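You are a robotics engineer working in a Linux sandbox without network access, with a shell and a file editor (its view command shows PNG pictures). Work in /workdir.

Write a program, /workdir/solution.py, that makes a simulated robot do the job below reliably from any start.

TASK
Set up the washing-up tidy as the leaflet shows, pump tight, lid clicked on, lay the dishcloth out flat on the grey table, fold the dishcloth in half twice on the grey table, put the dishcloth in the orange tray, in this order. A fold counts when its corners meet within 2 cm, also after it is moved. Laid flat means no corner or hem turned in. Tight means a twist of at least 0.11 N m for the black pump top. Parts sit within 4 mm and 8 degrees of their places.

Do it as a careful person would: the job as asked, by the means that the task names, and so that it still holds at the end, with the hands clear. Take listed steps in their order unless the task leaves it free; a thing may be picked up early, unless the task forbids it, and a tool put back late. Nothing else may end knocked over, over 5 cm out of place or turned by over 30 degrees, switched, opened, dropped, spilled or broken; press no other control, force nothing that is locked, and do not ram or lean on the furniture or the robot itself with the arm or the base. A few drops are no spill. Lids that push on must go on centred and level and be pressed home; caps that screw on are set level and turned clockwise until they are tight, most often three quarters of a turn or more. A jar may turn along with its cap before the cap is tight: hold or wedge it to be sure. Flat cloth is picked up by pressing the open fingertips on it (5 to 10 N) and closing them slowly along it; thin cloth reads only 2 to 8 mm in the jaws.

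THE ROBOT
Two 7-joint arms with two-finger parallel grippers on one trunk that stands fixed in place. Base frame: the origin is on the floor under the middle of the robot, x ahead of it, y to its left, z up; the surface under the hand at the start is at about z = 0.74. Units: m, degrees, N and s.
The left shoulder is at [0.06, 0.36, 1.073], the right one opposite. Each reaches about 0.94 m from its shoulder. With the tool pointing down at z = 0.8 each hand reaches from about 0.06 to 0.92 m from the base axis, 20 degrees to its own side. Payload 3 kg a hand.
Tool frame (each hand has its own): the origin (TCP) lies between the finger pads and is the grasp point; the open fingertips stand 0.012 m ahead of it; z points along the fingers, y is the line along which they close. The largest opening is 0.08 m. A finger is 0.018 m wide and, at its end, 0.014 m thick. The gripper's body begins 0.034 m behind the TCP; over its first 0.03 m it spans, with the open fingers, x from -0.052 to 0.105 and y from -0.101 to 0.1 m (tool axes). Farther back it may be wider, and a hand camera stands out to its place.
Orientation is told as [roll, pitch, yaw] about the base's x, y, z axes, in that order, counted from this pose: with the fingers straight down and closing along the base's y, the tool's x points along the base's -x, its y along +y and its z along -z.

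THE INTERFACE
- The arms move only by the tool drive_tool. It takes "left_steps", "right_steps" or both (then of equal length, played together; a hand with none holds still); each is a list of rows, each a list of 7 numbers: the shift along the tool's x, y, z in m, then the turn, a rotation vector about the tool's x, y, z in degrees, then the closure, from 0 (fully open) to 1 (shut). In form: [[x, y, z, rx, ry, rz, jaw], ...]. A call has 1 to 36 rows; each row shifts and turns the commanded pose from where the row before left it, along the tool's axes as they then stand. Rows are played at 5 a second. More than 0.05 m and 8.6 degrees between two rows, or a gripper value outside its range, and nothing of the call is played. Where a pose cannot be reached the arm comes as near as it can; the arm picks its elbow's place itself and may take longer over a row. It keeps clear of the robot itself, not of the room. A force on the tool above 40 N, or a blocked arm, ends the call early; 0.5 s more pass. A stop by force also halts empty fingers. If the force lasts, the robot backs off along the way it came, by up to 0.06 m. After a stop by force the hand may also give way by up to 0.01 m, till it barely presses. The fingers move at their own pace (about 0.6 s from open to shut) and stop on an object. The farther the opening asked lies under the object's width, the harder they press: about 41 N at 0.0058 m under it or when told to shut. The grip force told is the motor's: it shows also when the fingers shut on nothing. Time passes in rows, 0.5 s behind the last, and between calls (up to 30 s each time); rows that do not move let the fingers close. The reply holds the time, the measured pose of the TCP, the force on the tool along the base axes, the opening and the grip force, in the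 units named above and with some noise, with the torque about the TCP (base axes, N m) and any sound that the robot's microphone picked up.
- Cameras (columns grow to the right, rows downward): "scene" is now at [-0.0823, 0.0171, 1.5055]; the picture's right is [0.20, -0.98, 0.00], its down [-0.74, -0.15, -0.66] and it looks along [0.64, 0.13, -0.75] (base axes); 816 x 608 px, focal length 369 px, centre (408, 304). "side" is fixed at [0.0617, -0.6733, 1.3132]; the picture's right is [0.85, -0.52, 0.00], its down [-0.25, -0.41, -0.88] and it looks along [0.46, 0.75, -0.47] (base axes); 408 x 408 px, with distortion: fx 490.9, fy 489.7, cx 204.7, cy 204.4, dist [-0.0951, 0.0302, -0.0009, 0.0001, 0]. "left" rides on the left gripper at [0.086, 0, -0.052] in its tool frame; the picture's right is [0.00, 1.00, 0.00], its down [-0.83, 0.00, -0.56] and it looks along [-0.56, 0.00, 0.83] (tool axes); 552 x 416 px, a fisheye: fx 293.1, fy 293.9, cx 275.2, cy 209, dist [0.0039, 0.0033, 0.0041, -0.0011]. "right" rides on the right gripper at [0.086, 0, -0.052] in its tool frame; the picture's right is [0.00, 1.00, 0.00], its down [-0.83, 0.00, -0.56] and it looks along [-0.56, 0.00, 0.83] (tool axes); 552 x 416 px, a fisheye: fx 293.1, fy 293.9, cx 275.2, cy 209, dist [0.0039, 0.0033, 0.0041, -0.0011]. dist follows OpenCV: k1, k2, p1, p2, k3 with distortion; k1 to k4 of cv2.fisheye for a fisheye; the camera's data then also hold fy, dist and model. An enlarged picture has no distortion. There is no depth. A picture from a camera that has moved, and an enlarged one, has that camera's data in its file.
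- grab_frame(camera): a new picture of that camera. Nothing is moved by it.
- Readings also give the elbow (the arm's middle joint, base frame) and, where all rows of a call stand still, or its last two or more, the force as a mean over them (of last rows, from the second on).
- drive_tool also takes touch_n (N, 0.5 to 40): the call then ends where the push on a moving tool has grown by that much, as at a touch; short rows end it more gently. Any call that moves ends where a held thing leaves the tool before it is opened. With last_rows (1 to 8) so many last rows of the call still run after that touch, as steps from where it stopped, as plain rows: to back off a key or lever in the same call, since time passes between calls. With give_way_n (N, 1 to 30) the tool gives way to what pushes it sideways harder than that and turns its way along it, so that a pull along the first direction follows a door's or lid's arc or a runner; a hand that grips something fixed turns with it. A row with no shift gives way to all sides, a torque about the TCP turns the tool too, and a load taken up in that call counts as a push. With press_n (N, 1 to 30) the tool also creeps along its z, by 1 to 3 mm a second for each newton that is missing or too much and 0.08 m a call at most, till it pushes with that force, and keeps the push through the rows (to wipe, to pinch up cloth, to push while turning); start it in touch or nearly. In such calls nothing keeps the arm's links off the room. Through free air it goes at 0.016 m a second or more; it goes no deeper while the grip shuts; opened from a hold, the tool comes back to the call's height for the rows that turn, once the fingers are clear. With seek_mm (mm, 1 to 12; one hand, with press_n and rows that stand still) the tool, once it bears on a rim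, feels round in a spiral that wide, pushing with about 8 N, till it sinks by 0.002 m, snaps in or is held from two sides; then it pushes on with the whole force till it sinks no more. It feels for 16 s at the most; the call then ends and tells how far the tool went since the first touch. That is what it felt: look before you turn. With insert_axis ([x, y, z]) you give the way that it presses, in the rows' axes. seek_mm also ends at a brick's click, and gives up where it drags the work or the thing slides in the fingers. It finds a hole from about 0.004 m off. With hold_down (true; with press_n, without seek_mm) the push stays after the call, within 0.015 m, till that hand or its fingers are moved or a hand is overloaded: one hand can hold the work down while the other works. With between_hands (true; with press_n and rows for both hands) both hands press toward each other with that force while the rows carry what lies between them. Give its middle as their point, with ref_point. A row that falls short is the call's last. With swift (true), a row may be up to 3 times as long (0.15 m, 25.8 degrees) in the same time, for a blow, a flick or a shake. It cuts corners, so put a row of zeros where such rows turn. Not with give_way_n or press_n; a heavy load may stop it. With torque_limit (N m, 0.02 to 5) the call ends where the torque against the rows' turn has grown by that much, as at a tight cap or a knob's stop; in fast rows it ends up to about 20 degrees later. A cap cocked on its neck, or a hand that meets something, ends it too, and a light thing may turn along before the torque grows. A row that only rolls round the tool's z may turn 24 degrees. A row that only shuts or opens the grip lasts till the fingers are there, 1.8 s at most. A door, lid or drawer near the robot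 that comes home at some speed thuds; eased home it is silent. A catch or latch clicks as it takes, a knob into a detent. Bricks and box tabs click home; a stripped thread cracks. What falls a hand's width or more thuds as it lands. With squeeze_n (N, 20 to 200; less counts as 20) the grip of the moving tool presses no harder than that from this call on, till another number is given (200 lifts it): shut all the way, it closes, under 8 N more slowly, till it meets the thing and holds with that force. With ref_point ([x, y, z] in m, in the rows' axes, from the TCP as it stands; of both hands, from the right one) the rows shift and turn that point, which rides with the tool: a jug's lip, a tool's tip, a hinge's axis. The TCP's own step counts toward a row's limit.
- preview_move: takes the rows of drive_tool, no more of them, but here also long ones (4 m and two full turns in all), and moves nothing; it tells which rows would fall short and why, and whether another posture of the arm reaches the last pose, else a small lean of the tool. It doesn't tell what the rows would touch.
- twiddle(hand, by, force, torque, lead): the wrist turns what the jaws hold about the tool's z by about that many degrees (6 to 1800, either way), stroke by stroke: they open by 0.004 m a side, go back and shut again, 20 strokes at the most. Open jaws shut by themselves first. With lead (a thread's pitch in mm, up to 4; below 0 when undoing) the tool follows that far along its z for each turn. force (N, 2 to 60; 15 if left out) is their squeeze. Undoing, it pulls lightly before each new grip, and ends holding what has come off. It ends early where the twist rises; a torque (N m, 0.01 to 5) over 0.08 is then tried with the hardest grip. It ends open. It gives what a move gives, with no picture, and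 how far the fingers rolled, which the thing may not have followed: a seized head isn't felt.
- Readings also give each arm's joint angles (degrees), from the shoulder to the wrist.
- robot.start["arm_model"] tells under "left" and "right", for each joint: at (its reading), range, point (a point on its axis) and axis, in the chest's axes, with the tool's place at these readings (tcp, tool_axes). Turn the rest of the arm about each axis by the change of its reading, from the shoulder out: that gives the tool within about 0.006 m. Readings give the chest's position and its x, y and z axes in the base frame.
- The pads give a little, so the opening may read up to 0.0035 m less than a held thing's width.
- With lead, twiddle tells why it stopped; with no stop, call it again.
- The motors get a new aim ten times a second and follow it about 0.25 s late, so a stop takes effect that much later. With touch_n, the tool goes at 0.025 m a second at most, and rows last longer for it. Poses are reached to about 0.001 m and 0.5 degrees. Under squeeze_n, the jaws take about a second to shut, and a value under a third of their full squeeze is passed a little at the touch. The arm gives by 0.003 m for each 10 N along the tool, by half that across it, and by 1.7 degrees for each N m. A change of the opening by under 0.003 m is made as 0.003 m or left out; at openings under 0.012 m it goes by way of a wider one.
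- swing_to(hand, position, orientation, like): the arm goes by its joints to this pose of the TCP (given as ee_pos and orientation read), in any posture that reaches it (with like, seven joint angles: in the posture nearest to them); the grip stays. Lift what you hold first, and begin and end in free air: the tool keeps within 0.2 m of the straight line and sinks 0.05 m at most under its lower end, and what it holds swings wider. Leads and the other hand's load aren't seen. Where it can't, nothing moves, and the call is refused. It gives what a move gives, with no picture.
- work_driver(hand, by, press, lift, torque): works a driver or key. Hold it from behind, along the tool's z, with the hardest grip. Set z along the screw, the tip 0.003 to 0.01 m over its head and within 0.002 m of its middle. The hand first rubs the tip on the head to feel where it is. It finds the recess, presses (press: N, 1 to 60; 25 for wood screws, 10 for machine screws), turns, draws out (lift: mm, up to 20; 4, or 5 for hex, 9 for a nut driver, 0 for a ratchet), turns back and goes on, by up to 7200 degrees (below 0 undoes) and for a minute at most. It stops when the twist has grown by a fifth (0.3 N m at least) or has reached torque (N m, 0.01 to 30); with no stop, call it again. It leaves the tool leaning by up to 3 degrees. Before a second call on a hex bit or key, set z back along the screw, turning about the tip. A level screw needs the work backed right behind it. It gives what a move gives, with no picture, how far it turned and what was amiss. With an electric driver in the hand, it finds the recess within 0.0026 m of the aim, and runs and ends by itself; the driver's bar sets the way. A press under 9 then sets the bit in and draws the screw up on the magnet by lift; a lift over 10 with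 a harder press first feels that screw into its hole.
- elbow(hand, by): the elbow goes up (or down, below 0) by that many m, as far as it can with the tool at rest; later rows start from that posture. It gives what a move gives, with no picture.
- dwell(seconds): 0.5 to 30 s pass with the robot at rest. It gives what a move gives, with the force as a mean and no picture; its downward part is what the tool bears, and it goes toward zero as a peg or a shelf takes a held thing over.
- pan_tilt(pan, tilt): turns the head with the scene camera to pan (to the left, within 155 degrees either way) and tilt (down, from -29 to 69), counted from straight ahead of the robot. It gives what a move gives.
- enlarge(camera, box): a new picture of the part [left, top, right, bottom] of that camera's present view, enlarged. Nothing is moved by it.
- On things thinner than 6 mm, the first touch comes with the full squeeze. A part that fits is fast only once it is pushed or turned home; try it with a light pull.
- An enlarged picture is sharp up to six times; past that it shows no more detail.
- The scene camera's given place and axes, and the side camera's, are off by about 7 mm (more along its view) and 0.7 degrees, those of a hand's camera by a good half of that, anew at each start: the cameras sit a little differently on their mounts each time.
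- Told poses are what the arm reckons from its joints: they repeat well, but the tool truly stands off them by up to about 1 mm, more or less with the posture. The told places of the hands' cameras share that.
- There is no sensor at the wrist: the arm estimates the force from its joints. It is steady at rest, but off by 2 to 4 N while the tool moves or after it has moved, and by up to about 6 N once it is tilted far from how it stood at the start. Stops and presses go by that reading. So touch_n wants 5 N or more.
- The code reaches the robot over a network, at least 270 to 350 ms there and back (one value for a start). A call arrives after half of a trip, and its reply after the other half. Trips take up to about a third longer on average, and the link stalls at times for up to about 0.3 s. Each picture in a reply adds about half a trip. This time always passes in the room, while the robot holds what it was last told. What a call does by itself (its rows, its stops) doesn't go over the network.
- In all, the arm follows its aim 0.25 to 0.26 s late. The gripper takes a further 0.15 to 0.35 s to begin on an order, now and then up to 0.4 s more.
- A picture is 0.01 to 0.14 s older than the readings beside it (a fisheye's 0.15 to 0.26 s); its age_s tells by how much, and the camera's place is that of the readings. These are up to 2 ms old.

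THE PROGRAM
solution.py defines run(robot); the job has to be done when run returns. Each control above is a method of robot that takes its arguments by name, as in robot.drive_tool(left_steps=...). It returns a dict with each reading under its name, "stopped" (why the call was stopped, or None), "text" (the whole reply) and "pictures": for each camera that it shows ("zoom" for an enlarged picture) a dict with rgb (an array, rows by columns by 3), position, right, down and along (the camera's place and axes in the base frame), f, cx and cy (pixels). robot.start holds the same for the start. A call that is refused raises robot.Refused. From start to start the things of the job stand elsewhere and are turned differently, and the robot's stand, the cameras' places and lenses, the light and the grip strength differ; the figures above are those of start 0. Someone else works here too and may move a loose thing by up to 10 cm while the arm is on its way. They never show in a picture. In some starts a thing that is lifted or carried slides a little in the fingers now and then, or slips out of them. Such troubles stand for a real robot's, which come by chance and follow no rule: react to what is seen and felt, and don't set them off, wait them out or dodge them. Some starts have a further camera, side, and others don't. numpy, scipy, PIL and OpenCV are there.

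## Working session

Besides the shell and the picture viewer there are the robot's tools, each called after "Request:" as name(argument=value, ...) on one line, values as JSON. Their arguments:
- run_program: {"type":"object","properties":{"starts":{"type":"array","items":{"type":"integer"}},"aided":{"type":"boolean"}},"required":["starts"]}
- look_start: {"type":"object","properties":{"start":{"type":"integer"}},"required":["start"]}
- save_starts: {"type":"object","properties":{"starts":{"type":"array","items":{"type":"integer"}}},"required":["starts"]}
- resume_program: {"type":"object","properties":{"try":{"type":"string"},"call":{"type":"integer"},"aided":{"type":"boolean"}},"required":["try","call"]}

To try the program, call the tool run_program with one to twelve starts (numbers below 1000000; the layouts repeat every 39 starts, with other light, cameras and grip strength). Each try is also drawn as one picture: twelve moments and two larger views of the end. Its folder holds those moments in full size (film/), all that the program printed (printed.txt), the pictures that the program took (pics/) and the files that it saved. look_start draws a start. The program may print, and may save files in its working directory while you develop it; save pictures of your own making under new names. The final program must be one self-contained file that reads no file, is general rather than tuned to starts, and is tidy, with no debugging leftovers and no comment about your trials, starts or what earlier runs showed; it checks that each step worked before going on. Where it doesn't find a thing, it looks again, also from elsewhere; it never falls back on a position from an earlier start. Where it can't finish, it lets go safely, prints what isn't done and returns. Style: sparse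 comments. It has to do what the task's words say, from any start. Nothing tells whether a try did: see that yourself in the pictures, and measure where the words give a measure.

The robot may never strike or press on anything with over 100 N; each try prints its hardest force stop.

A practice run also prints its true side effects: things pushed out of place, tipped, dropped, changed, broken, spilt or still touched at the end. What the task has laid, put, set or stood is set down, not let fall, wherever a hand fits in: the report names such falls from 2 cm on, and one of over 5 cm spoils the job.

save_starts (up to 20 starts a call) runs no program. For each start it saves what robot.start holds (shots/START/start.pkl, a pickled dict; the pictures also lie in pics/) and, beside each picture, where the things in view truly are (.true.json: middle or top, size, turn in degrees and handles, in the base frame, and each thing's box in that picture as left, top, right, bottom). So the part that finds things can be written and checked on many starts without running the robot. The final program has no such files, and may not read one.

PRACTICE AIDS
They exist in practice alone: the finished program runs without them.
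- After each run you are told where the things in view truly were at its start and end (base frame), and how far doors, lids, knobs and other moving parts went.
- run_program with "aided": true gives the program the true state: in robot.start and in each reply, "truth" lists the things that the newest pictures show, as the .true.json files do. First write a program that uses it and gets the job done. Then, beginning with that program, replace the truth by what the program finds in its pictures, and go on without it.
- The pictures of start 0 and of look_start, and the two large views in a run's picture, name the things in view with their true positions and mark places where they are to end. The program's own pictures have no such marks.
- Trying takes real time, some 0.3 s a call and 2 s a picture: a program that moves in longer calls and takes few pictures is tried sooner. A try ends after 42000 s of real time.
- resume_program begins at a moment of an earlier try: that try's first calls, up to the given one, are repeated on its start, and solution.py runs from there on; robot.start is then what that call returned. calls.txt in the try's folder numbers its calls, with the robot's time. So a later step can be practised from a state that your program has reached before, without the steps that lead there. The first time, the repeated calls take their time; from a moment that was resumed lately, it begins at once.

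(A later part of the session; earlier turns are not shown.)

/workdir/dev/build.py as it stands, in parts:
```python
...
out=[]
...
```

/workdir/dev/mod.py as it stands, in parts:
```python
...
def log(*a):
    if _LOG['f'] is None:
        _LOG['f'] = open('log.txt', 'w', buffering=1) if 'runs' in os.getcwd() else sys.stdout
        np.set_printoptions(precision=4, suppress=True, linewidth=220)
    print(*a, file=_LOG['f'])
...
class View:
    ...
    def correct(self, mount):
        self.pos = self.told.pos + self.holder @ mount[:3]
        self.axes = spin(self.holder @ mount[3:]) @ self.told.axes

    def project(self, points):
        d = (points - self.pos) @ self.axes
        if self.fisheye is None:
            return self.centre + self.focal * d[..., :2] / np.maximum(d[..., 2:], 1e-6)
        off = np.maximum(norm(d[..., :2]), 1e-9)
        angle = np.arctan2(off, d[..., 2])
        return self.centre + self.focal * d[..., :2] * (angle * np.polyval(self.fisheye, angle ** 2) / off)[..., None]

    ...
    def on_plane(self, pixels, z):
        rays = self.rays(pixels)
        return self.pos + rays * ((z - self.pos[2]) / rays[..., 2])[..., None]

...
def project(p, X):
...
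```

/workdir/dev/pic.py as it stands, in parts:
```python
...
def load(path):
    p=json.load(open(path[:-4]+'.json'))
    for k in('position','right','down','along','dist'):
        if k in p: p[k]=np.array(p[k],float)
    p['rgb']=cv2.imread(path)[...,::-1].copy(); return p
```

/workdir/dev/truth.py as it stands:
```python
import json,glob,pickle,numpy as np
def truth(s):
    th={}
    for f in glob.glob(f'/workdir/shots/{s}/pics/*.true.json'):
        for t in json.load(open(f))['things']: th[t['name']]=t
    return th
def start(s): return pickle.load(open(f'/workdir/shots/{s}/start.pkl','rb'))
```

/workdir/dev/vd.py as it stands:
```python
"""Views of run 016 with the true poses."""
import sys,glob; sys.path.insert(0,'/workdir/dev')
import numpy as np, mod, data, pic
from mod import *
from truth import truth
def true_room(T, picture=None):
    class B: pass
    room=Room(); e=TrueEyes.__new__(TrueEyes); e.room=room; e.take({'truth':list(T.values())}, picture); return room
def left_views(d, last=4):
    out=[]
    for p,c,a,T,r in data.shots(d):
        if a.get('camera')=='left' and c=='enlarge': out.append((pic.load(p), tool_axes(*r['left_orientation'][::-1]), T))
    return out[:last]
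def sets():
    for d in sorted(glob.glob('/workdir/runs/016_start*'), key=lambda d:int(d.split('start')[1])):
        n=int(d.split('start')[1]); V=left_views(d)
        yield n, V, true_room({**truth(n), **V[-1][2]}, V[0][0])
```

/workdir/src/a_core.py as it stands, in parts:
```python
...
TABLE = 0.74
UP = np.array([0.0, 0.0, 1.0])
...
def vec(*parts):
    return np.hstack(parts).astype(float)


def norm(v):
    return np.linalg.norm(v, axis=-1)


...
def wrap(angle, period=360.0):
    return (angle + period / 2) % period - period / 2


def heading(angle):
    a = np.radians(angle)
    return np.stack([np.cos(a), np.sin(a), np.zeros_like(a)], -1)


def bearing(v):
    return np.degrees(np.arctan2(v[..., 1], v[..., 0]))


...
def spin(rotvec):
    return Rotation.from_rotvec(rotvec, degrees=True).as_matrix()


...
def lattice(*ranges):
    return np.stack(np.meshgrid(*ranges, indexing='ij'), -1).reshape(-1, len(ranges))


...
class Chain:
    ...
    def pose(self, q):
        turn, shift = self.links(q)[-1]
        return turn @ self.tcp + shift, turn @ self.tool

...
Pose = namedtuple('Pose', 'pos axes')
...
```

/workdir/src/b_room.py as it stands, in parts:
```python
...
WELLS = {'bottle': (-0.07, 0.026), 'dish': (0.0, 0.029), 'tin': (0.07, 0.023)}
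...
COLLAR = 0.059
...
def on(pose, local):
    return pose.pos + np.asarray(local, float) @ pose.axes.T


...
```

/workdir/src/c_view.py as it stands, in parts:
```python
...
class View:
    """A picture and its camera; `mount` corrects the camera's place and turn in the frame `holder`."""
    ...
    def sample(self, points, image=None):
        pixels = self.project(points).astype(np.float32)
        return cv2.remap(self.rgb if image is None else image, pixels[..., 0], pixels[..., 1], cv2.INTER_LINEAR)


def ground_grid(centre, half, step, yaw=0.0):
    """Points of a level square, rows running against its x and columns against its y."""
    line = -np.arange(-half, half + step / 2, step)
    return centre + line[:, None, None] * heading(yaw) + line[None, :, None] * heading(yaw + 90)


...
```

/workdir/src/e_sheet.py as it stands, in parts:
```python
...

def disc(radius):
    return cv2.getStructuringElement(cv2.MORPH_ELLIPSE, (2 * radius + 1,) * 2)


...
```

View /workdir/dev/v/a.png

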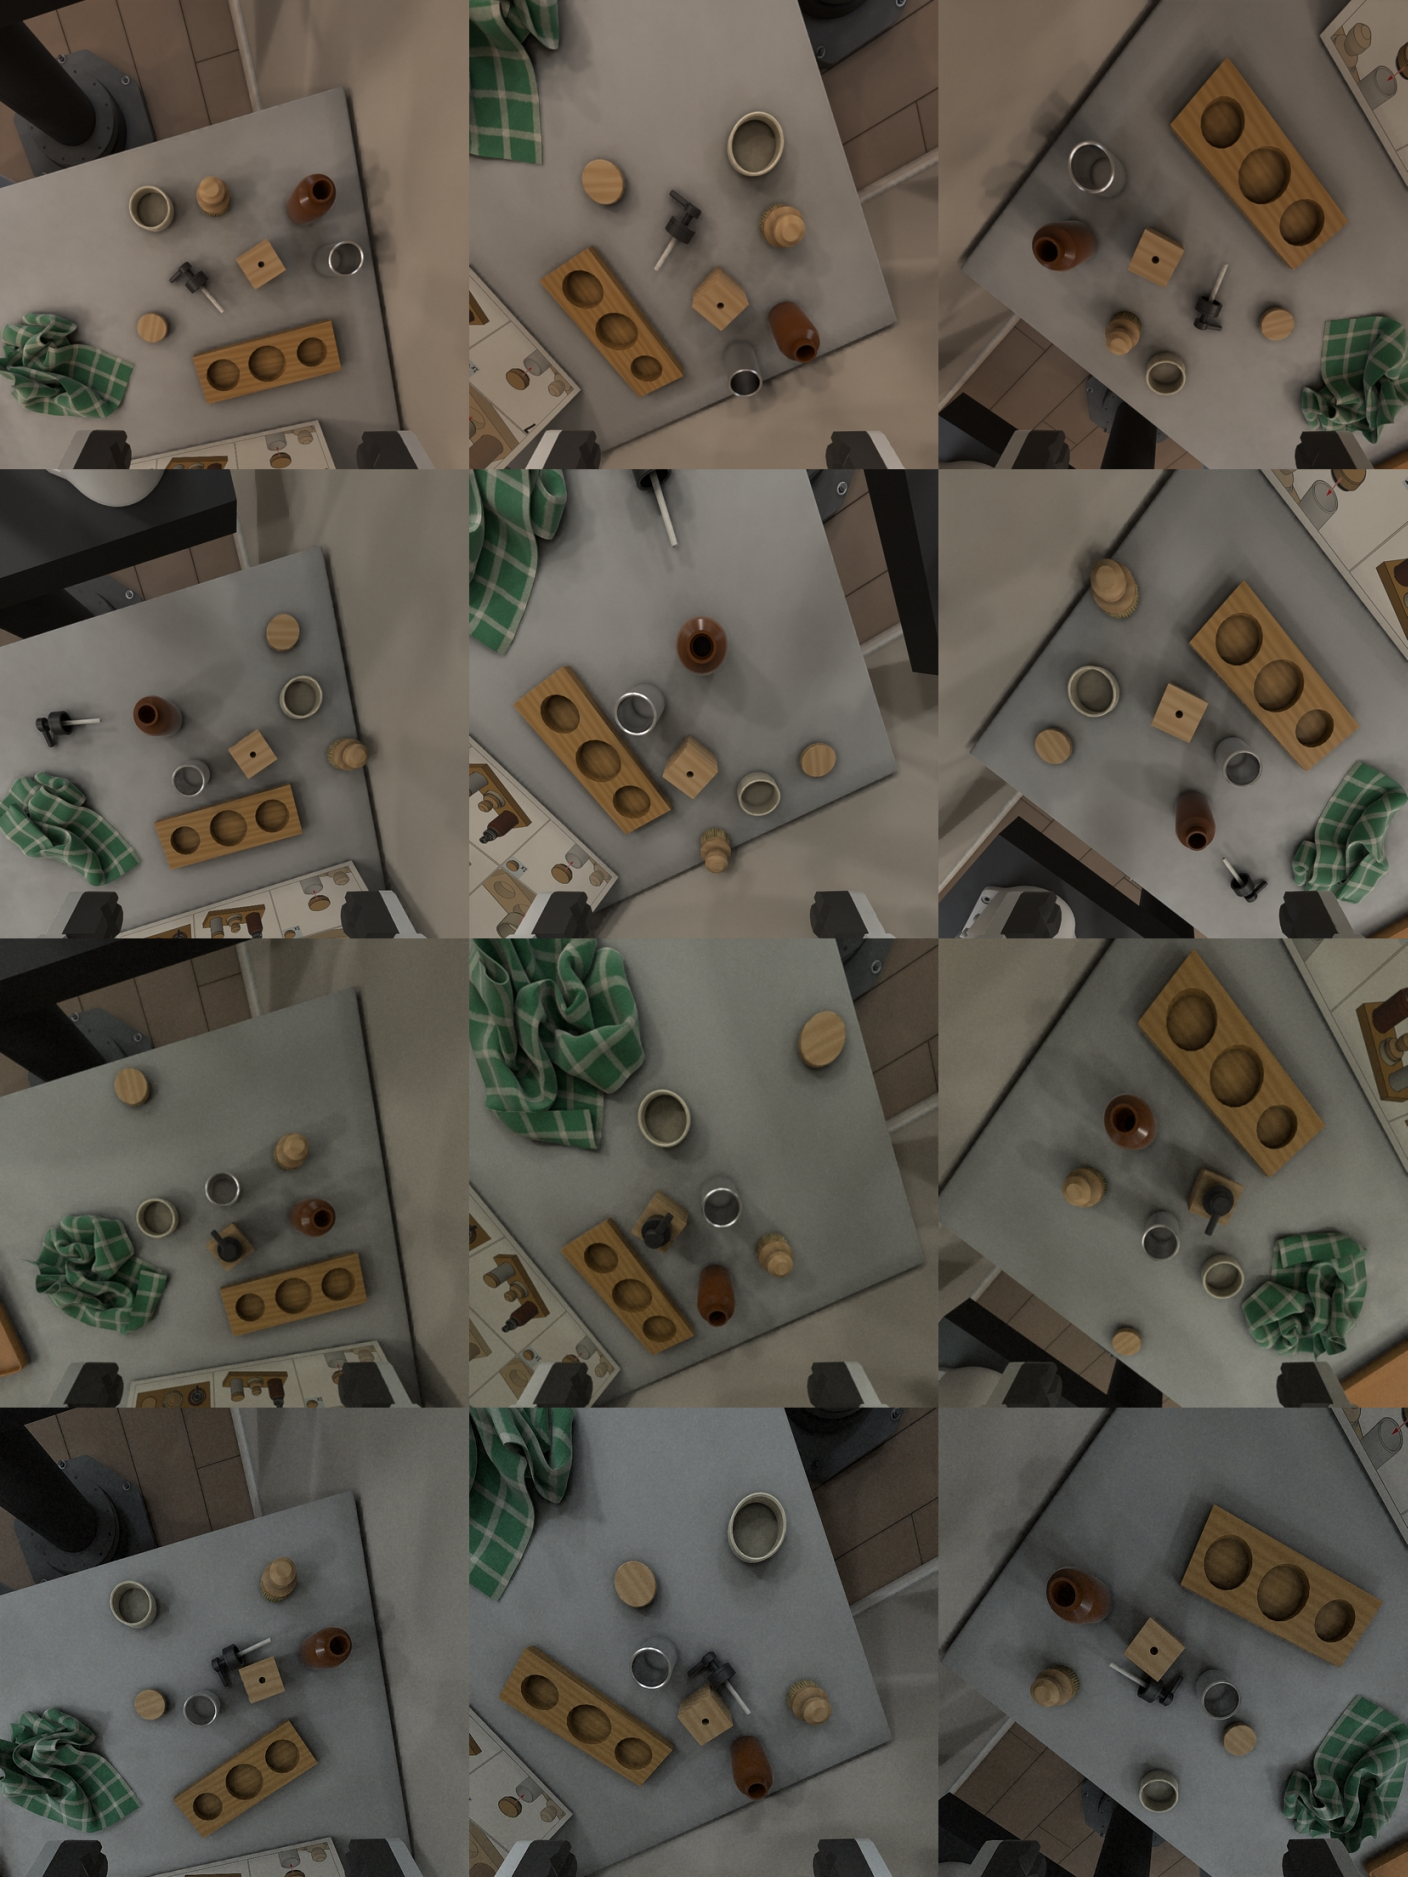

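View /workdir/start0/pics/000_scene.png

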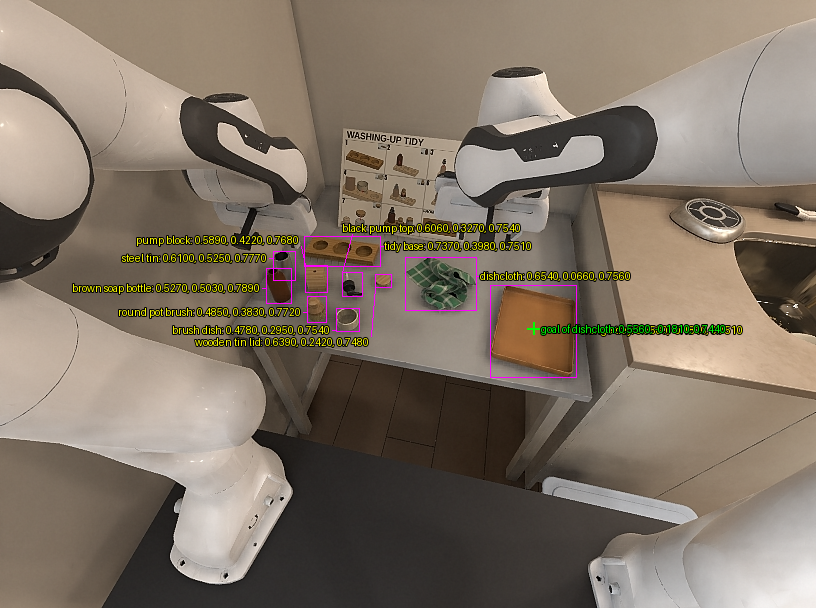

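```bash
cd /workdir; cat > src/d_parts.py <<'E'
# ---------------------------------------------------------------- seeing the parts

def hoop(radius, z, x=0.0, count=24):
    return radius * heading(np.arange(count) * 360 / count) + (x, 0, z)


def frame(length, width, z, count=40):
    square = hoop(1, 0, count=count)
    return square / np.abs(square).max(-1, keepdims=True) * (length / 2, width / 2, 0) + z * UP


def edge(bright, dark, weight=1.0):
    return [('contrast', bright, weight / 2), ('contrast', dark, -weight / 2)]


def rim(radius, z):
    return edge(hoop(radius, z, count=36), np.vstack([hoop(radius - 0.003, z), hoop(radius + 0.003, z)]), 1.5)


# How each thing looks: (map, points in the thing's frame, weight).
LOOKS = {
    'base': [('wood', frame(0.206, 0.07, 0.022), 0.5), ('wood', frame(0.236, 0.1, 0.01), -0.3),
             *edge(*(np.vstack([hoop(r + side, 0.022, x) for x, r in WELLS.values()]) for side in (0.0013, -0.0013)))],
    'bottle': [('red', hoop(0.019, 0.076), 0.5), ('dark', hoop(0.006, 0.098), 0.3), *edge(hoop(0.0117, 0.098), hoop(0.009, 0.098))],
    'dish': [('cream', hoop(0.0265, 0.028), 0.3), ('wood', hoop(0.032, 0.028), -0.1), *rim(0.0265, 0.028)],
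    'tin': [('cream', hoop(0.012, 0.075), -0.3), ('dark', hoop(0.012, 0.075), 0.2), *rim(0.0205, 0.075)],
    'lid': [('wood', hoop(0.02, 0.017), 0.7), ('wood', hoop(0.028, 0.012), -0.5), ('dark', hoop(0.008, 0.017), -0.5),
            *edge(hoop(0.0212, 0.017), hoop(0.0238, 0.017))],
    'brush': [('wood', np.vstack([hoop(0.02, 0.022), hoop(0.013, 0.053)]), 0.7), ('wood', hoop(0.031, 0.02), -0.5), ('red', hoop(0.013, 0.053), -0.5),
              *edge(hoop(0.0142, 0.052), hoop(0.0172, 0.052), 0.7), *edge(hoop(0.0212, 0.026), hoop(0.0245, 0.026), 0.4)],
    'block': [('wood', frame(0.043, 0.043, 0.056), 0.7), ('wood', frame(0.064, 0.064, 0.04), -0.4), ('dark', hoop(0.0015, 0.056), 0.3),
              *edge(frame(0.0454, 0.0454, 0.056), frame(0.0506, 0.0506, 0.056))],
    'pump': [('black', np.vstack([hoop(0.016, 0.051, count=16), hoop(0.016, 0.0665, count=16), hoop(0.009, 0.089, count=12)]), 0.8),
             ('black', lattice([0.016, 0.024, 0.032], [-0.0025, 0.0025], [0.081, 0.0855]), 0.3),
             ('contrast', np.linspace(0.002 * UP, 0.04 * UP, 12), 0.4)],
    'tray': [('wood', frame(0.18, 0.23, 0.022), 1), ('wood', frame(0.21, 0.26, 0.012), -0.5), *edge(frame(0.187, 0.237, 0.022, 80), frame(0.193, 0.243, 0.022, 80), 0.5)],
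    'leaflet': edge(*(np.vstack([np.linspace((s, -0.21, 0), (s, 0.21, 0), 40), *(np.linspace((0, y, 0), (0.06, y, 0.083), 10) for y in (s - 0.21, 0.21 - s))])
                      for s in (0.002, -0.002)), 1.5)}
YAW_STEPS = {'base': np.arange(0, 360, 4.0), 'block': np.arange(0, 90, 10.0), 'tray': np.arange(0, 180, 5.0), 'leaflet': np.arange(-8, 9, 2.0)}


def shades(rgb):
    return np.log(cv2.GaussianBlur(rgb, (0, 0), 0.7) + 4)


class Sight(View):
    """A picture turned into maps of what its pixels look like; `grey` is the table's shade."""

    def __init__(self, picture, holder, mount, grey):
        super().__init__(picture, holder, mount)
        shade = shades(self.rgb) - grey
        red, _, blue = np.moveaxis(cv2.GaussianBlur(shade - shade[..., 1:2], (0, 0), 1), -1, 0)
        light, pixels = shade.mean(-1), self.focal[0] / (self.pos[2] - TABLE - 0.02)
        ramp = lambda value, low, high: np.clip((value - low) / (high - low), 0, 1).astype(np.float32)
        smooth = cv2.GaussianBlur(light, (0, 0), 0.0006 * pixels)
        self.maps = {'light': light.astype(np.float32), 'wood': ramp(red - blue, 0.15, 0.3), 'red': ramp(red, 0.24, 0.32), 'dark': ramp(-light, 0.4, 0.8),
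                     'cream': ramp(red - blue, 0.02, 0.1), 'black': ramp(-light, 0.35, 0.85) * ramp(np.hypot(red, blue), 0.25, 0.12),
                     'contrast': np.tanh((smooth - cv2.GaussianBlur(light, (0, 0), 0.003 * pixels)) / 0.1).astype(np.float32)}

    def match(self, name, pos, axes):
        """How well the thing would fit at each of these poses."""
        return sum(weight * self.sample(points @ np.swapaxes(axes, -1, -2) + pos[:, None], self.maps[kind]).mean(-1) for kind, points, weight in LOOKS[name])


def scan(name, sights, centre, half, turns, lift=0.0, slack=0.006):
    """The pose on a grid that fits best, where each picture may be off by `slack`."""
    step = 0.002
    grid, planes, best = ground_grid(centre, half + 0.02, step), {}, (-9, None)
    size = 2 * int(max(norm(points).max() for _, points, _ in LOOKS[name]) / step) + 5
    for axes in turns:
        kernels = {}
        for kind, points, weight in LOOKS[name]:
            for x, y, z in points @ axes.T:
                kernel = kernels.setdefault((kind, round((z + lift) / 0.004) * 0.004), np.zeros((size, size), np.float32))
                kernel[size // 2 - round(x / step), size // 2 - round(y / step)] += weight / len(points)
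        total = 0
        for n, sight in enumerate(sights):
            fit = 0
            for (kind, z), kernel in kernels.items():
                if (n, kind, z) not in planes:
                    planes[n, kind, z] = sight.sample(ground_grid(centre + z * UP, half + 0.02 + size // 2 * step, step), sight.maps[kind])
                fit = fit + cv2.matchTemplate(planes[n, kind, z], kernel, cv2.TM_CCORR)
            total = total + cv2.dilate(fit, disc(round(slack / step))) + 0.05 * fit
        if total.max() > best[0]:
            best = total.max(), Pose(grid[np.unravel_index(total.argmax(), total.shape)] + lift * UP, axes)
    return best[1]


def settle(name, sights, pose, reach, turn=(0, 0, 0), rise=0.0):
    """The pose nearby that fits best, and how well it fits."""
    random, pivot = np.random.default_rng(0), COLLAR * UP * (name == 'pump')
    spread, middle = vec(reach, reach, rise, turn), np.zeros(6)
    for count in (2000, 1000, 500, 500, 300, 300, 300, 300):
        tries = middle + spread * random.uniform(-1, 1, (count, 6))
        tries[0] = middle
        axes = spin(tries[:, 3:]) @ pose.axes
        pos = on(pose, pivot) + tries[:, :3] - axes @ pivot
        fit = np.mean([sight.match(name, pos, axes) for sight in sights], 0)
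        middle, spread = tries[fit.argmax()], spread * (0.7 if rise else 0.5)
    return Pose(pos[fit.argmax()], axes[fit.argmax()]), fit.max()
E
sed -i 's/^def disc(radius):/def disc(radius):/' src/e_sheet.py
python3 dev/build.py mod src/a_core.py src/b_room.py src/c_view.py dev/aided.py src/d_parts.py src/e_sheet.py
cat > dev/v2.py <<'E'
from vd import *
import time
for n,V,room in sets():
    G=ground_grid(vec(.58,.22,TABLE),0.12,0.005)
    greys=[np.median(View(p).sample(G,shades(View(p).rgb)).reshape(-1,3),0) for p,h,T in V]
    S=[Sight(p,h,np.zeros(6),greys[0]) for p,h,T in V]
    t0=time.time(); out=[]
    for name in ('base','bottle','dish','tin','lid','brush','block'):
        turns=[spin(y*UP) for y in YAW_STEPS.get(name,[0])]
        P=scan(name,[S[0],S[1],S[3]],vec(room.front+.25,room.wall-.28,TABLE),0.28,turns)
        T=room.things[name]
        per=[settle(name,[s],P,0.012,(0,0,6*(name in YAW_STEPS))) for s in (S[0],S[1],S[3])]
        out.append('%s %2.0f%s %s'%(name,1000*norm(P.pos-T.pos),'/%.0f'%wrap(bearing(P.axes[:,0])-bearing(T.axes[:,0]),360 if name=='base' else 90) if name in YAW_STEPS else '',','.join('%.2f'%f for _,f in per)))
    print(n,'%.1fs'%(time.time()-t0),' | '.join(out))
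E
cd dev; python3 v2.py
```

```text
0 4.9s base  1/1 1.29,1.30,1.34 | bottle  3 1.67,1.69,1.64 | dish  2 1.38,1.49,1.24 | tin  2 1.47,1.15,1.39 | lid  1 1.20,1.34,1.15 | brush  0 1.07,1.02,0.86 | block  1/2 1.58,1.30,1.50
1 4.7s base  6/2 1.10,1.06,1.13 | bottle  1 1.57,1.72,1.63 | dish  3 1.30,1.30,1.13 | tin  5 1.37,0.98,1.43 | lid  5 1.07,0.79,0.90 | brush  4 0.95,0.78,0.91 | block  2/1 1.60,1.37,1.51
2 6.3s base  1/0 1.24,1.10,1.28 | bottle  3 1.65,1.72,1.67 | dish  2 1.35,1.37,1.32 | tin  2 1.37,1.00,1.42 | lid  1 1.27,1.44,1.19 | brush 98 0.80,1.04,0.64 | block  1/-3 1.43,1.11,1.50
3 5.8s base  3/-0 1.11,0.98,1.02 | bottle  3 1.55,1.66,1.58 | dish  7 1.15,0.93,0.89 | tin  5 1.12,1.26,1.19 | lid  1 1.21,1.27,1.08 | brush  2 0.99,0.85,0.87 | block  4/1 1.51,1.34,1.46
7 6.2s base  5/-1 1.21,1.09,1.31 | bottle  0 1.62,1.72,1.63 | dish  1 1.42,1.32,1.37 | tin  4 1.46,1.25,1.42 | lid  3 1.40,1.42,1.35 | brush  2 1.04,1.16,0.75 | block  4/-3 1.63,1.54,1.53
8 6.2s base  1/1 1.23,1.21,1.29 | bottle  2 1.72,1.55,1.67 | dish  4 1.05,0.95,1.08 | tin  1 1.19,1.37,1.08 | lid  4 1.34,1.22,1.20 | brush  6 0.99,0.91,1.06 | block  3/0 1.74,1.43,1.73
9 7.5s base  0/-1 1.21,1.08,1.34 | bottle  1 1.68,1.69,1.72 | dish  1 1.38,1.40,1.32 | tin  3 1.12,1.30,1.00 | lid  2 1.29,1.44,1.24 | brush  2 1.06,0.84,0.91 | block  1/-2 1.54,1.30,1.45
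10 5.8s base  3/2 1.10,1.07,1.10 | bottle  3 1.58,1.73,1.68 | dish  4 1.13,1.23,1.06 | tin  2 1.20,1.33,1.10 | lid  5 1.13,1.25,0.94 | brush  3 1.01,0.90,1.01 | block 157/-24 1.12,0.98,1.09
11 5.5s base  0/-1 1.30,1.25,1.34 | bottle  2 1.65,1.68,1.68 | dish  1 1.34,1.36,1.37 | tin  1 1.48,1.23,1.50 | lid  1 1.19,1.28,1.07 | brush  1 1.00,1.15,0.75 | block  0/-3 1.42,1.49,1.29
14 5.1s base  1/-1 1.34,1.33,1.35 | bottle  3 1.68,1.70,1.68 | dish  1 1.26,1.12,1.38 | tin  2 1.41,1.19,1.41 | lid  3 1.24,1.39,1.20 | brush 167 0.81,0.90,0.65 | block  3/-2 1.49,1.49,1.47
15 5.3s base  1/-1 1.27,1.20,1.26 | bottle  2 1.66,1.62,1.64 | dish  2 1.47,1.37,1.39 | tin  4 1.20,1.32,1.27 | lid  3 1.31,1.44,1.27 | brush  3 1.11,1.02,0.96 | block  4/2 1.28,0.86,1.34
16 5.1s base  1/2 1.35,1.27,1.39 | bottle  3 1.73,1.70,1.71 | dish  2 1.50,1.52,1.30 | tin  3 1.20,1.37,1.23 | lid  3 1.28,1.41,1.22 | brush  3 1.00,0.83,0.91 | block  2/-6 1.82,1.39,1.86
```

```bash
cd /workdir; cat > dev/v3.py <<'E'
from vd import *
import time,pickle
MARKS={'base':[(x,0,0.022) for x,_ in WELLS.values()],'bottle':[(0,0,.098)],'dish':[(0,0,.028)],'tin':[(0,0,.075)],'lid':[(0,0,.017)],'block':[(0,0,.056)]}
def calibrate(S,things):
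    seen=[]
    for s in S:
        pts,px=[],[]
        for name,marks in MARKS.items():
            P,fit=settle(name,[s],things[name],0.012,(0,0,6*(name in YAW_STEPS)))
            px.append(s.project(on(P,marks)))
        seen.append(np.vstack(px))
    z=np.array([m[2] for ms in MARKS.values() for m in ms])+TABLE
    def res(m):
        pts=[]
        for s,px in zip(S,seen):
            s.correct(m); pts.append(s.on_plane(px,z)[:,:2])
        pts=np.array(pts)
        return np.r_[((pts-pts.mean(0))/0.0004).ravel(),(norm(pts[:,0]-pts[:,2])-0.14)/0.0003,m[:3]/0.004,m[3:]/0.4]
    r=least_squares(res,np.zeros(6),x_scale=[.004]*3+[.4]*3,loss='soft_l1'); e=res(r.x)
    return r.x,e
if __name__=='__main__':
  E={}; M={}
  for n,V,room in sets():
    G=ground_grid(vec(.58,.22,TABLE),0.12,0.005)
    grey=np.median(View(V[0][0]).sample(G,shades(View(V[0][0]).rgb)).reshape(-1,3),0)
    S=[Sight(p,h,np.zeros(6),grey) for p,h,T in (V[0],V[1],V[3])]
    m,e=calibrate(S,room.things); M[n]=m
    out=[]
    for name in ('base','bottle','dish','tin','lid','brush','block'):
        T=room.things[name]; P,f=settle(name,S,T,0.008,(0,0,6*(name in YAW_STEPS)))
        d=(P.pos-T.pos)[:2]*1000; E.setdefault(name,[]).append(d)
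        out.append('%s %4.1f %4.1f'%(name[:3],*d)+(' %.1f'%wrap(bearing(P.axes[:,0])-bearing(T.axes[:,0]),90) if name=='base' else ''))
    print(n,(m*[1e3,1e3,1e3,1,1,1]).round(1),'rms %.2f'%np.sqrt(np.mean(e[:-9]**2)),'|'.join(out))
  for k,v in E.items(): print(k,np.mean(v,0).round(2),np.std(v,0).round(2))
  pickle.dump(M,open('mounts.pkl','wb'))
E
cd dev; python3 v3.py
```

```text
0 [ 2.4 -2.2 -0.1  0.1  0.2  0.1] rms 0.54 bas -1.8 -0.4 -0.7|bot -0.3  0.4|dis -1.1  0.8|tin -0.4 -0.7|lid -1.9  0.7|bru -0.7  0.6|blo -0.5 -0.6
1 [-2.9 -3.3 -0.2 -0.2 -0.4  0.1] rms 0.84 bas -2.1 -1.2 0.1|bot -0.1 -2.9|dis  2.9 -1.4|tin -2.3 -4.0|lid  1.8  1.8|bru  3.5 -4.9|blo -0.8 -2.0
2 [ 1.8  1.2  0.7  0.  -0.1 -0. ] rms 0.60 bas  2.1 -0.3 -0.4|bot -0.5  1.2|dis -0.2 -0.7|tin  0.8  1.1|lid -0.4 -0.6|bru  0.9 -1.5|blo  1.1 -0.3
3 [-2.8 -0.1 -1.1  0.1  0.   0.2] rms 1.01 bas -2.1 -2.9 0.3|bot  1.7 -3.0|dis  2.5  1.2|tin -2.3  1.6|lid  1.1  0.5|bru -0.1 -2.0|blo -0.7 -1.8
7 [-2.1 -1.7 -0.9  0.4  0.1  0.1] rms 0.61 bas -3.1 -1.7 -1.2|bot  0.3 -1.8|dis  0.6 -0.4|tin  2.2 -0.6|lid  1.5  0.9|bru -0.3  1.7|blo -0.8 -0.4
8 [ 0.1  1.6  0.   0.1 -0.   0. ] rms 0.64 bas -0.7  0.2 0.3|bot  1.4 -1.1|dis -0.2 -4.3|tin  0.1 -0.7|lid  1.1 -4.7|bru -2.3 -5.1|blo -0.8 -1.8
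9 [ 0.   0.1 -1.1 -0.2  0.3 -0.2] rms 0.78 bas  1.5 -0.2 0.9|bot -2.1  1.2|dis -2.3 -1.2|tin -0.3 -2.9|lid -1.3 -1.8|bru -3.2  0.5|blo -0.8 -0.2
10 [ 1.9  2.2  0.   0.2  0.1 -0. ] rms 1.38 bas -3.4  0.9 0.5|bot -1.5 -1.4|dis  0.6  2.1|tin -0.0 -0.5|lid  3.4  1.4|bru -1.3 -1.2|blo -2.3  1.3
11 [-4.5  1.2 -0.5  0.1 -0.2  0.1] rms 0.54 bas  1.6 -0.6 -0.1|bot  0.1  0.2|dis -0.7 -0.7|tin -0.2  0.9|lid -0.8 -2.4|bru -1.0 -0.3|blo  0.9 -0.8
14 [-1.6  4.3  0.1  0.2 -0.2 -0.1] rms 0.57 bas  2.0  0.0 0.0|bot  0.9 -0.1|dis  1.0 -0.1|tin  0.7  0.6|lid  1.1 -0.1|bru  0.6 -0.1|blo  0.9 -0.1
15 [-2.3 -0.8 -0.6  0.2 -0.   0.1] rms 2.38 bas  1.0 -1.1 -0.7|bot -0.0 -2.2|dis -0.0  0.9|tin -1.8  0.3|lid -1.1 -1.4|bru -0.6 -0.2|blo -0.6 -1.6
16 [-0.   4.1 -0.3 -0.1  0.2  0.1] rms 0.58 bas  0.9  0.4 0.5|bot  0.2  1.7|dis -0.6 -0.2|tin -0.1 -0.1|lid  0.4 -0.7|bru -0.8  0.7|blo -0.0  0.6
base [-0.36 -0.57] [1.98 0.98]
bottle [ 0.01 -0.63] [1.05 1.58]
dish [ 0.2  -0.33] [1.38 1.55]
tin [-0.32 -0.44] [1.26 1.55]
lid [ 0.4  -0.54] [1.47 1.76]
brush [-0.44 -0.99] [1.6  2.04]
block [-0.39 -0.64] [0.92 0.98]
```

```bash
cd /workdir; cat runs/016_start1/pics/$(ls runs/016_start1/pics | grep zoom.json | head -1); cat > dev/v4.py <<'E'
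from v3 import *
for n,V,room in sets():
    if n not in (1,8,14,3): continue
    G=ground_grid(vec(.58,.22,TABLE),0.12,0.005)
    grey=np.median(View(V[0][0]).sample(G,shades(View(V[0][0]).rgb)).reshape(-1,3),0)
    S=[Sight(p,h,np.zeros(6),grey) for p,h,T in (V[0],V[1],V[3])]
    seen=[];TT=np.vstack([on(room.things[k],m) for k,m in MARKS.items()])
    for s in S:
        seen.append(np.vstack([s.project(on(settle(k,[s],room.things[k],0.012,(0,0,6*(k in YAW_STEPS)))[0],m)) for k,m in MARKS.items()]))
    def res(m):
        for s in S: s.correct(m)
        return np.array([(s.on_plane(px,TT[:,2])-TT)[:,:2] for s,px in zip(S,seen)])*1000
    r=least_squares(lambda m:np.r_[res(m).ravel(),m[:3]/0.004,m[3:]/0.4],np.zeros(6),x_scale=[.004]*3+[.4]*3,loss='soft_l1')
    print(n,(r.x*[1e3,1e3,1e3,1,1,1]).round(2)); print(res(r.x).round(1).reshape(3,-1))
E
cd dev; python3 v4.py
```

```text
{"position": [0.4664, 0.3409, 1.2003], "right": [0.2605, 0.9655, -0.0031], "down": [0.9436, -0.2539, 0.2126], "along": [0.2044, -0.0583, -0.9772], "f": 352.4, "cx": 276.2, "cy": 390.5, "age_s": 0.171}1 [-0.72 -3.57 -5.76 -0.19 -0.31 -0.09]
[[ 0.2  0.1  0.5 -0.8  0.8 -1.7  0.7 -0.9  1.2 -1.3 -0.4 -0.9  1.  -1.4
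  -0.2 -1.7]
 [-0.7  0.3 -0.1 -0.9  0.4 -2.   0.1 -0.6  0.7 -1.8 -1.5 -1.7  0.2 -2.
  -0.8 -1.5]
 [ 0.5  0.1  0.9 -0.9  1.3 -2.1  0.2 -1.3  1.7 -1.5 -0.6 -1.1  1.5 -0.9
   0.2 -1.5]]
3 [ 0.12 -1.67 -6.99 -0.23 -0.03  0.23]
[[-0.5 -0.3  0.7 -0.2  1.8  0.   0.1 -1.3  0.6 -0.8 -0.3 -0.7  0.2 -0.9
   0.  -1.3]
 [-2.  -0.9 -0.7 -1.   0.5 -1.  -0.3 -0.5 -0.6 -1.7 -1.2 -0.8 -0.5 -1.1
  -0.8 -1.1]
 [-1.6 -1.2 -0.3 -1.   1.  -0.7 -0.2 -1.   0.6 -1.1 -0.4 -0.3  0.2 -1.1
  -0.6 -0.7]]
8 [ 0.69  0.55 -3.24 -0.2   0.06  0.17]
[[ 0.1  0.1  0.1 -0.4  0.1 -0.8  0.7 -1.9 -0.1 -2.7  0.2 -1.6  0.2 -2.8
  -0.5 -1.6]
 [-0.8  0.2 -0.5 -0.3 -0.3 -0.8  1.2 -0.6 -0.5 -3.5  0.2 -1.   0.1 -3.5
  -0.7 -1.8]
 [ 0.3 -0.3  0.6 -1.   1.  -1.7  0.2 -1.9  0.2 -3.4 -0.  -1.6  1.3 -3.9
  -0.3 -1.7]]
14 [-3.45  3.46  1.52  0.05  0.04 -0.05]
[[ 1.  -0.3  0.6  0.1  0.2  0.5  1.6 -0.2  0.7 -0.8  1.2 -0.1  0.9  0.7
   0.6  0.1]
 [ 0.5 -0.6  0.4 -0.2  0.3  0.1  1.8  0.2  0.1 -1.9  1.  -0.4  0.6 -0.
   0.6 -0.2]
 [ 1.5 -0.3  1.5  0.2  1.5  0.6  0.9  0.3  0.7 -0.1  0.8 -0.2  0.8  0.7
   0.5  0.5]]
```

```bash
cd /workdir; cat > dev/v4.py <<'E'
from v3 import *
np.set_printoptions(linewidth=200,suppress=True)
D={}
for n,V,room in sets():
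    G=ground_grid(vec(.58,.22,TABLE),0.12,0.005)
    grey=np.median(View(V[0][0]).sample(G,shades(View(V[0][0]).rgb)).reshape(-1,3),0)
    S=[Sight(p,h,np.zeros(6),grey) for p,h,T in (V[0],V[1],V[3])]
    seen=[];TT=np.vstack([on(room.things[k],m) for k,m in MARKS.items()])
    for s in S:
        seen.append(np.vstack([s.project(on(settle(k,[s],room.things[k],0.012,(0,0,6*(k in YAW_STEPS)))[0],m)) for k,m in MARKS.items()]))
    for s in S: s.maps=s.rgb=None
    D[n]=S,seen,TT
pickle.dump(D,open('seen.pkl','wb'))
E
cat > dev/v5.py <<'E'
from v3 import *
np.set_printoptions(linewidth=200,suppress=True)
D=pickle.load(open('seen.pkl','rb'))
for n,(S,seen,TT) in D.items():
    F=[s.focal.copy() for s in S]
    def res(m):
        for s,f in zip(S,F): s.correct(m[:6]); s.focal=f*(1+m[6])
        return np.array([(s.on_plane(px,TT[:,2])-TT)[:,:2] for s,px in zip(S,seen)])*1000
    o=[]
    for pf in (1e-5,0.05):
        r=least_squares(lambda m:np.r_[res(m).ravel()/0.3,m[:3]/0.02,m[3:6]/2,m[6]/pf],np.zeros(7),x_scale=[.004]*3+[.4]*3+[pf],loss='soft_l1')
        e=res(r.x); o+=[(r.x*[1e3,1e3,1e3,1,1,1,100]).round(1),'rms %.2f'%np.sqrt(np.mean(e**2))]
    print(n,*o)
    if n in(1,8): print(np.c_[TT,e.mean(0)].round(3), [s.pos.round(2) for s in S])
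E
cd dev; python3 v4.py; python3 v5.py
```

```text
0 [ 5.5 -2.5 -0.2  0.2 -0.2 -0.1  0. ] rms 0.85 [ 7.  -2.1 -2.2  0.2 -0.3 -0.   0.7] rms 0.86
1 [-1.1 -4.6 -6.3 -0.3 -0.2 -0.1  0. ] rms 1.13 [ 0.1 -4.8 -7.9 -0.4 -0.2 -0.1  0.6] rms 1.14
[[ 0.624  0.402  0.762  0.044  0.184]
 [ 0.639  0.334  0.762  0.444 -0.909]
 [ 0.654  0.266  0.762  0.838 -1.977]
 [ 0.508  0.442  0.838  0.426 -0.751]
 [ 0.359  0.332  0.768  1.161 -1.501]
 [ 0.584  0.497  0.814 -0.696 -1.039]
 [ 0.37   0.124  0.757  0.869 -1.502]
 [ 0.507  0.358  0.796 -0.221 -1.554]] [array([0.47, 0.34, 1.21]), array([0.42, 0.25, 1.13]), array([0.51, 0.39, 1.14])]
2 [-0.7  1.2  3.   0.   0.2 -0.1 -0. ] rms 0.57 [-1.9  1.   4.7  0.   0.2 -0.1 -0.6] rms 0.56
3 [ 0.4 -3.3 -7.1 -0.5 -0.1  0.2 -0. ] rms 0.90 [ 0.1 -3.2 -6.6 -0.4 -0.1  0.2 -0.1] rms 0.90
7 [ 1.  -1.7 -3.9  0.6 -0.2 -0.4  0. ] rms 0.58 [ 1.3 -1.6 -4.3  0.6 -0.2 -0.4  0.1] rms 0.58
8 [ 0.2  0.8 -3.4 -0.1  0.1  0.2 -0. ] rms 1.46 [-1.6  0.7 -0.  -0.2  0.1  0.2 -1. ] rms 1.45
[[ 0.581  0.433  0.762 -0.172 -0.019]
 [ 0.582  0.363  0.762  0.044 -0.599]
 [ 0.583  0.293  0.762  0.259 -1.164]
 [ 0.399  0.317  0.838  0.798 -1.284]
 [ 0.425  0.515  0.768 -0.2   -3.223]
 [ 0.49   0.336  0.814  0.078 -1.373]
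 [ 0.335  0.511  0.757  0.437 -3.375]
 [ 0.481  0.427  0.796 -0.552 -1.713]] [array([0.45, 0.41, 1.2 ]), array([0.4 , 0.32, 1.13]), array([0.5 , 0.45, 1.13])]
9 [-0.7 -1.4  3.6 -0.6  0.1 -0.1  0. ] rms 0.92 [-0.6 -1.4  3.5 -0.6  0.1 -0.1  0. ] rms 0.92
10 [ 6.1  4.3 -5.2  0.3 -0.2  0.4  0. ] rms 1.15 [  8.8   5.1 -10.2   0.4  -0.2   0.5   1.5] rms 1.11
11 [-7.  -0.5  2.2 -0.2  0.  -0.  -0. ] rms 0.67 [-8.1 -0.4  3.9 -0.2  0.   0.  -0.6] rms 0.66
14 [-4.1  3.6  1.2  0.1  0.1 -0.  -0. ] rms 0.78 [-6.3  3.3  3.7  0.   0.2 -0.1 -0.9] rms 0.79
15 [-1.7 -1.1  1.   0.3 -0.2 -0.3  0. ] rms 1.49 [-0.9 -1.4 -0.1  0.3 -0.2 -0.4  0.4] rms 1.49
16 [-1.4  4.   1.4 -0.1  0.3  0.2 -0. ] rms 0.46 [-3.3  3.7  4.3 -0.2  0.3  0.1 -1. ] rms 0.45
```

```bash
cd /workdir; sed -i 's/for n,(S,seen,TT) in D.items():/for n,(S,seen,TT) in D.items():\n    k=[1,3,4,5,6,7]; seen=[p[k] for p in seen]; TT=TT[k]/' dev/v5.py; cd dev; python3 v5.py; python3 - <<'E'
from vd import *
for n,V,room in sets():
    if n==8:
        for v in V: print([(k,v[2][k]['centre']) for k in ('brush dish','wooden tin lid','tidy base') if k in v[2]])
        print(truth(8)['brush dish'])
E
```

```text
0 [ 6.6 -3.3  0.7  0.1 -0.4 -0.1 -0. ] rms 0.80 [ 6.5 -3.3  0.8  0.1 -0.4 -0.1 -0. ] rms 0.80
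1 [ 0.  -6.1 -7.1 -0.6 -0.3 -0.1 -0. ] rms 1.11 [-0.7 -6.3 -6.  -0.6 -0.3 -0.1 -0.4] rms 1.12
[[ 0.639  0.334  0.762  1.02  -1.078]
 [ 0.508  0.442  0.838  0.555 -0.408]
 [ 0.359  0.332  0.768  0.709 -1.327]
 [ 0.584  0.497  0.814 -0.231 -0.471]
 [ 0.37   0.124  0.757  0.337 -2.057]
 [ 0.507  0.358  0.796 -0.166 -1.488]] [array([0.47, 0.33, 1.21]), array([0.42, 0.25, 1.13]), array([0.51, 0.39, 1.14])]
2 [-0.8  1.1  2.7  0.   0.2 -0.  -0. ] rms 0.52 [-2.1  0.8  5.6 -0.   0.1 -0.  -1. ] rms 0.50
3 [ 0.1 -3.2 -7.1 -0.5 -0.   0.3 -0. ] rms 0.78 [-1.4 -2.9 -4.9 -0.4 -0.   0.3 -0.7] rms 0.76
7 [ 1.2 -2.5 -3.4  0.5 -0.2 -0.4 -0. ] rms 0.44 [ 1.  -2.5 -3.   0.5 -0.2 -0.4 -0.1] rms 0.44
8 [-0.9  1.1 -6.2 -0.3  0.4  0.5 -0. ] rms 1.50 [-2.2  0.4 -1.7 -0.4  0.2  0.4 -1.3] rms 1.45
[[ 0.582  0.363  0.762  0.471 -1.355]
 [ 0.399  0.317  0.838  0.087 -1.41 ]
 [ 0.425  0.515  0.768  0.15  -2.243]
 [ 0.49   0.336  0.814 -0.032 -1.846]
 [ 0.335  0.511  0.757  0.252 -1.918]
 [ 0.481  0.427  0.796 -0.289 -1.572]] [array([0.45, 0.41, 1.2 ]), array([0.4 , 0.32, 1.13]), array([0.5 , 0.45, 1.13])]
9 [-1.1 -3.2  4.1 -0.8  0.1 -0.2  0. ] rms 0.84 [-0.5 -2.8  3.4 -0.8  0.1 -0.2  0.3] rms 0.85
10 [ 5.8  3.7 -5.6  0.2 -0.2  0.3  0. ] rms 1.14 [ 8.   4.8 -9.3  0.4 -0.1  0.4  1.2] rms 1.12
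11 [-6.3 -0.1  2.5 -0.2 -0.1  0.2 -0. ] rms 0.59 [-7.5 -0.1  4.7 -0.2 -0.1  0.2 -0.7] rms 0.58
14 [-3.3  4.3  0.9  0.2  0.1 -0.1 -0. ] rms 0.75 [-5.8  4.4  4.1  0.2  0.1 -0.1 -1.2] rms 0.74
15 [-2.3 -1.   1.   0.3 -0.1 -0.3  0. ] rms 1.68 [-2.1 -1.1  0.6  0.3 -0.1 -0.3  0.1] rms 1.68
16 [-1.4  4.7  1.7  0.   0.3  0.1 -0. ] rms 0.41 [-2.9  4.4  4.2 -0.   0.3  0.1 -0.8] rms 0.39
[('brush dish', [0.425, 0.515, 0.754]), ('wooden tin lid', [0.335, 0.511, 0.748]), ('tidy base', [0.582, 0.363, 0.751])]
[('brush dish', [0.425, 0.515, 0.754]), ('wooden tin lid', [0.335, 0.511, 0.748]), ('tidy base', [0.582, 0.363, 0.751])]
[('brush dish', [0.425, 0.515, 0.754]), ('wooden tin lid', [0.335, 0.511, 0.748]), ('tidy base', [0.582, 0.363, 0.751])]
[('brush dish', [0.425, 0.515, 0.754]), ('wooden tin lid', [0.335, 0.511, 0.748]), ('tidy base', [0.582, 0.363, 0.751])]
{'name': 'brush dish', 'centre': [0.425, 0.515, 0.754], 'size': [0.056, 0.056, 0.028], 'yaw': 67.0, 'tilt': 0, 'foot_top_z': [0.74, 0.768], 'box': [288, 105, 342, 159]}
```

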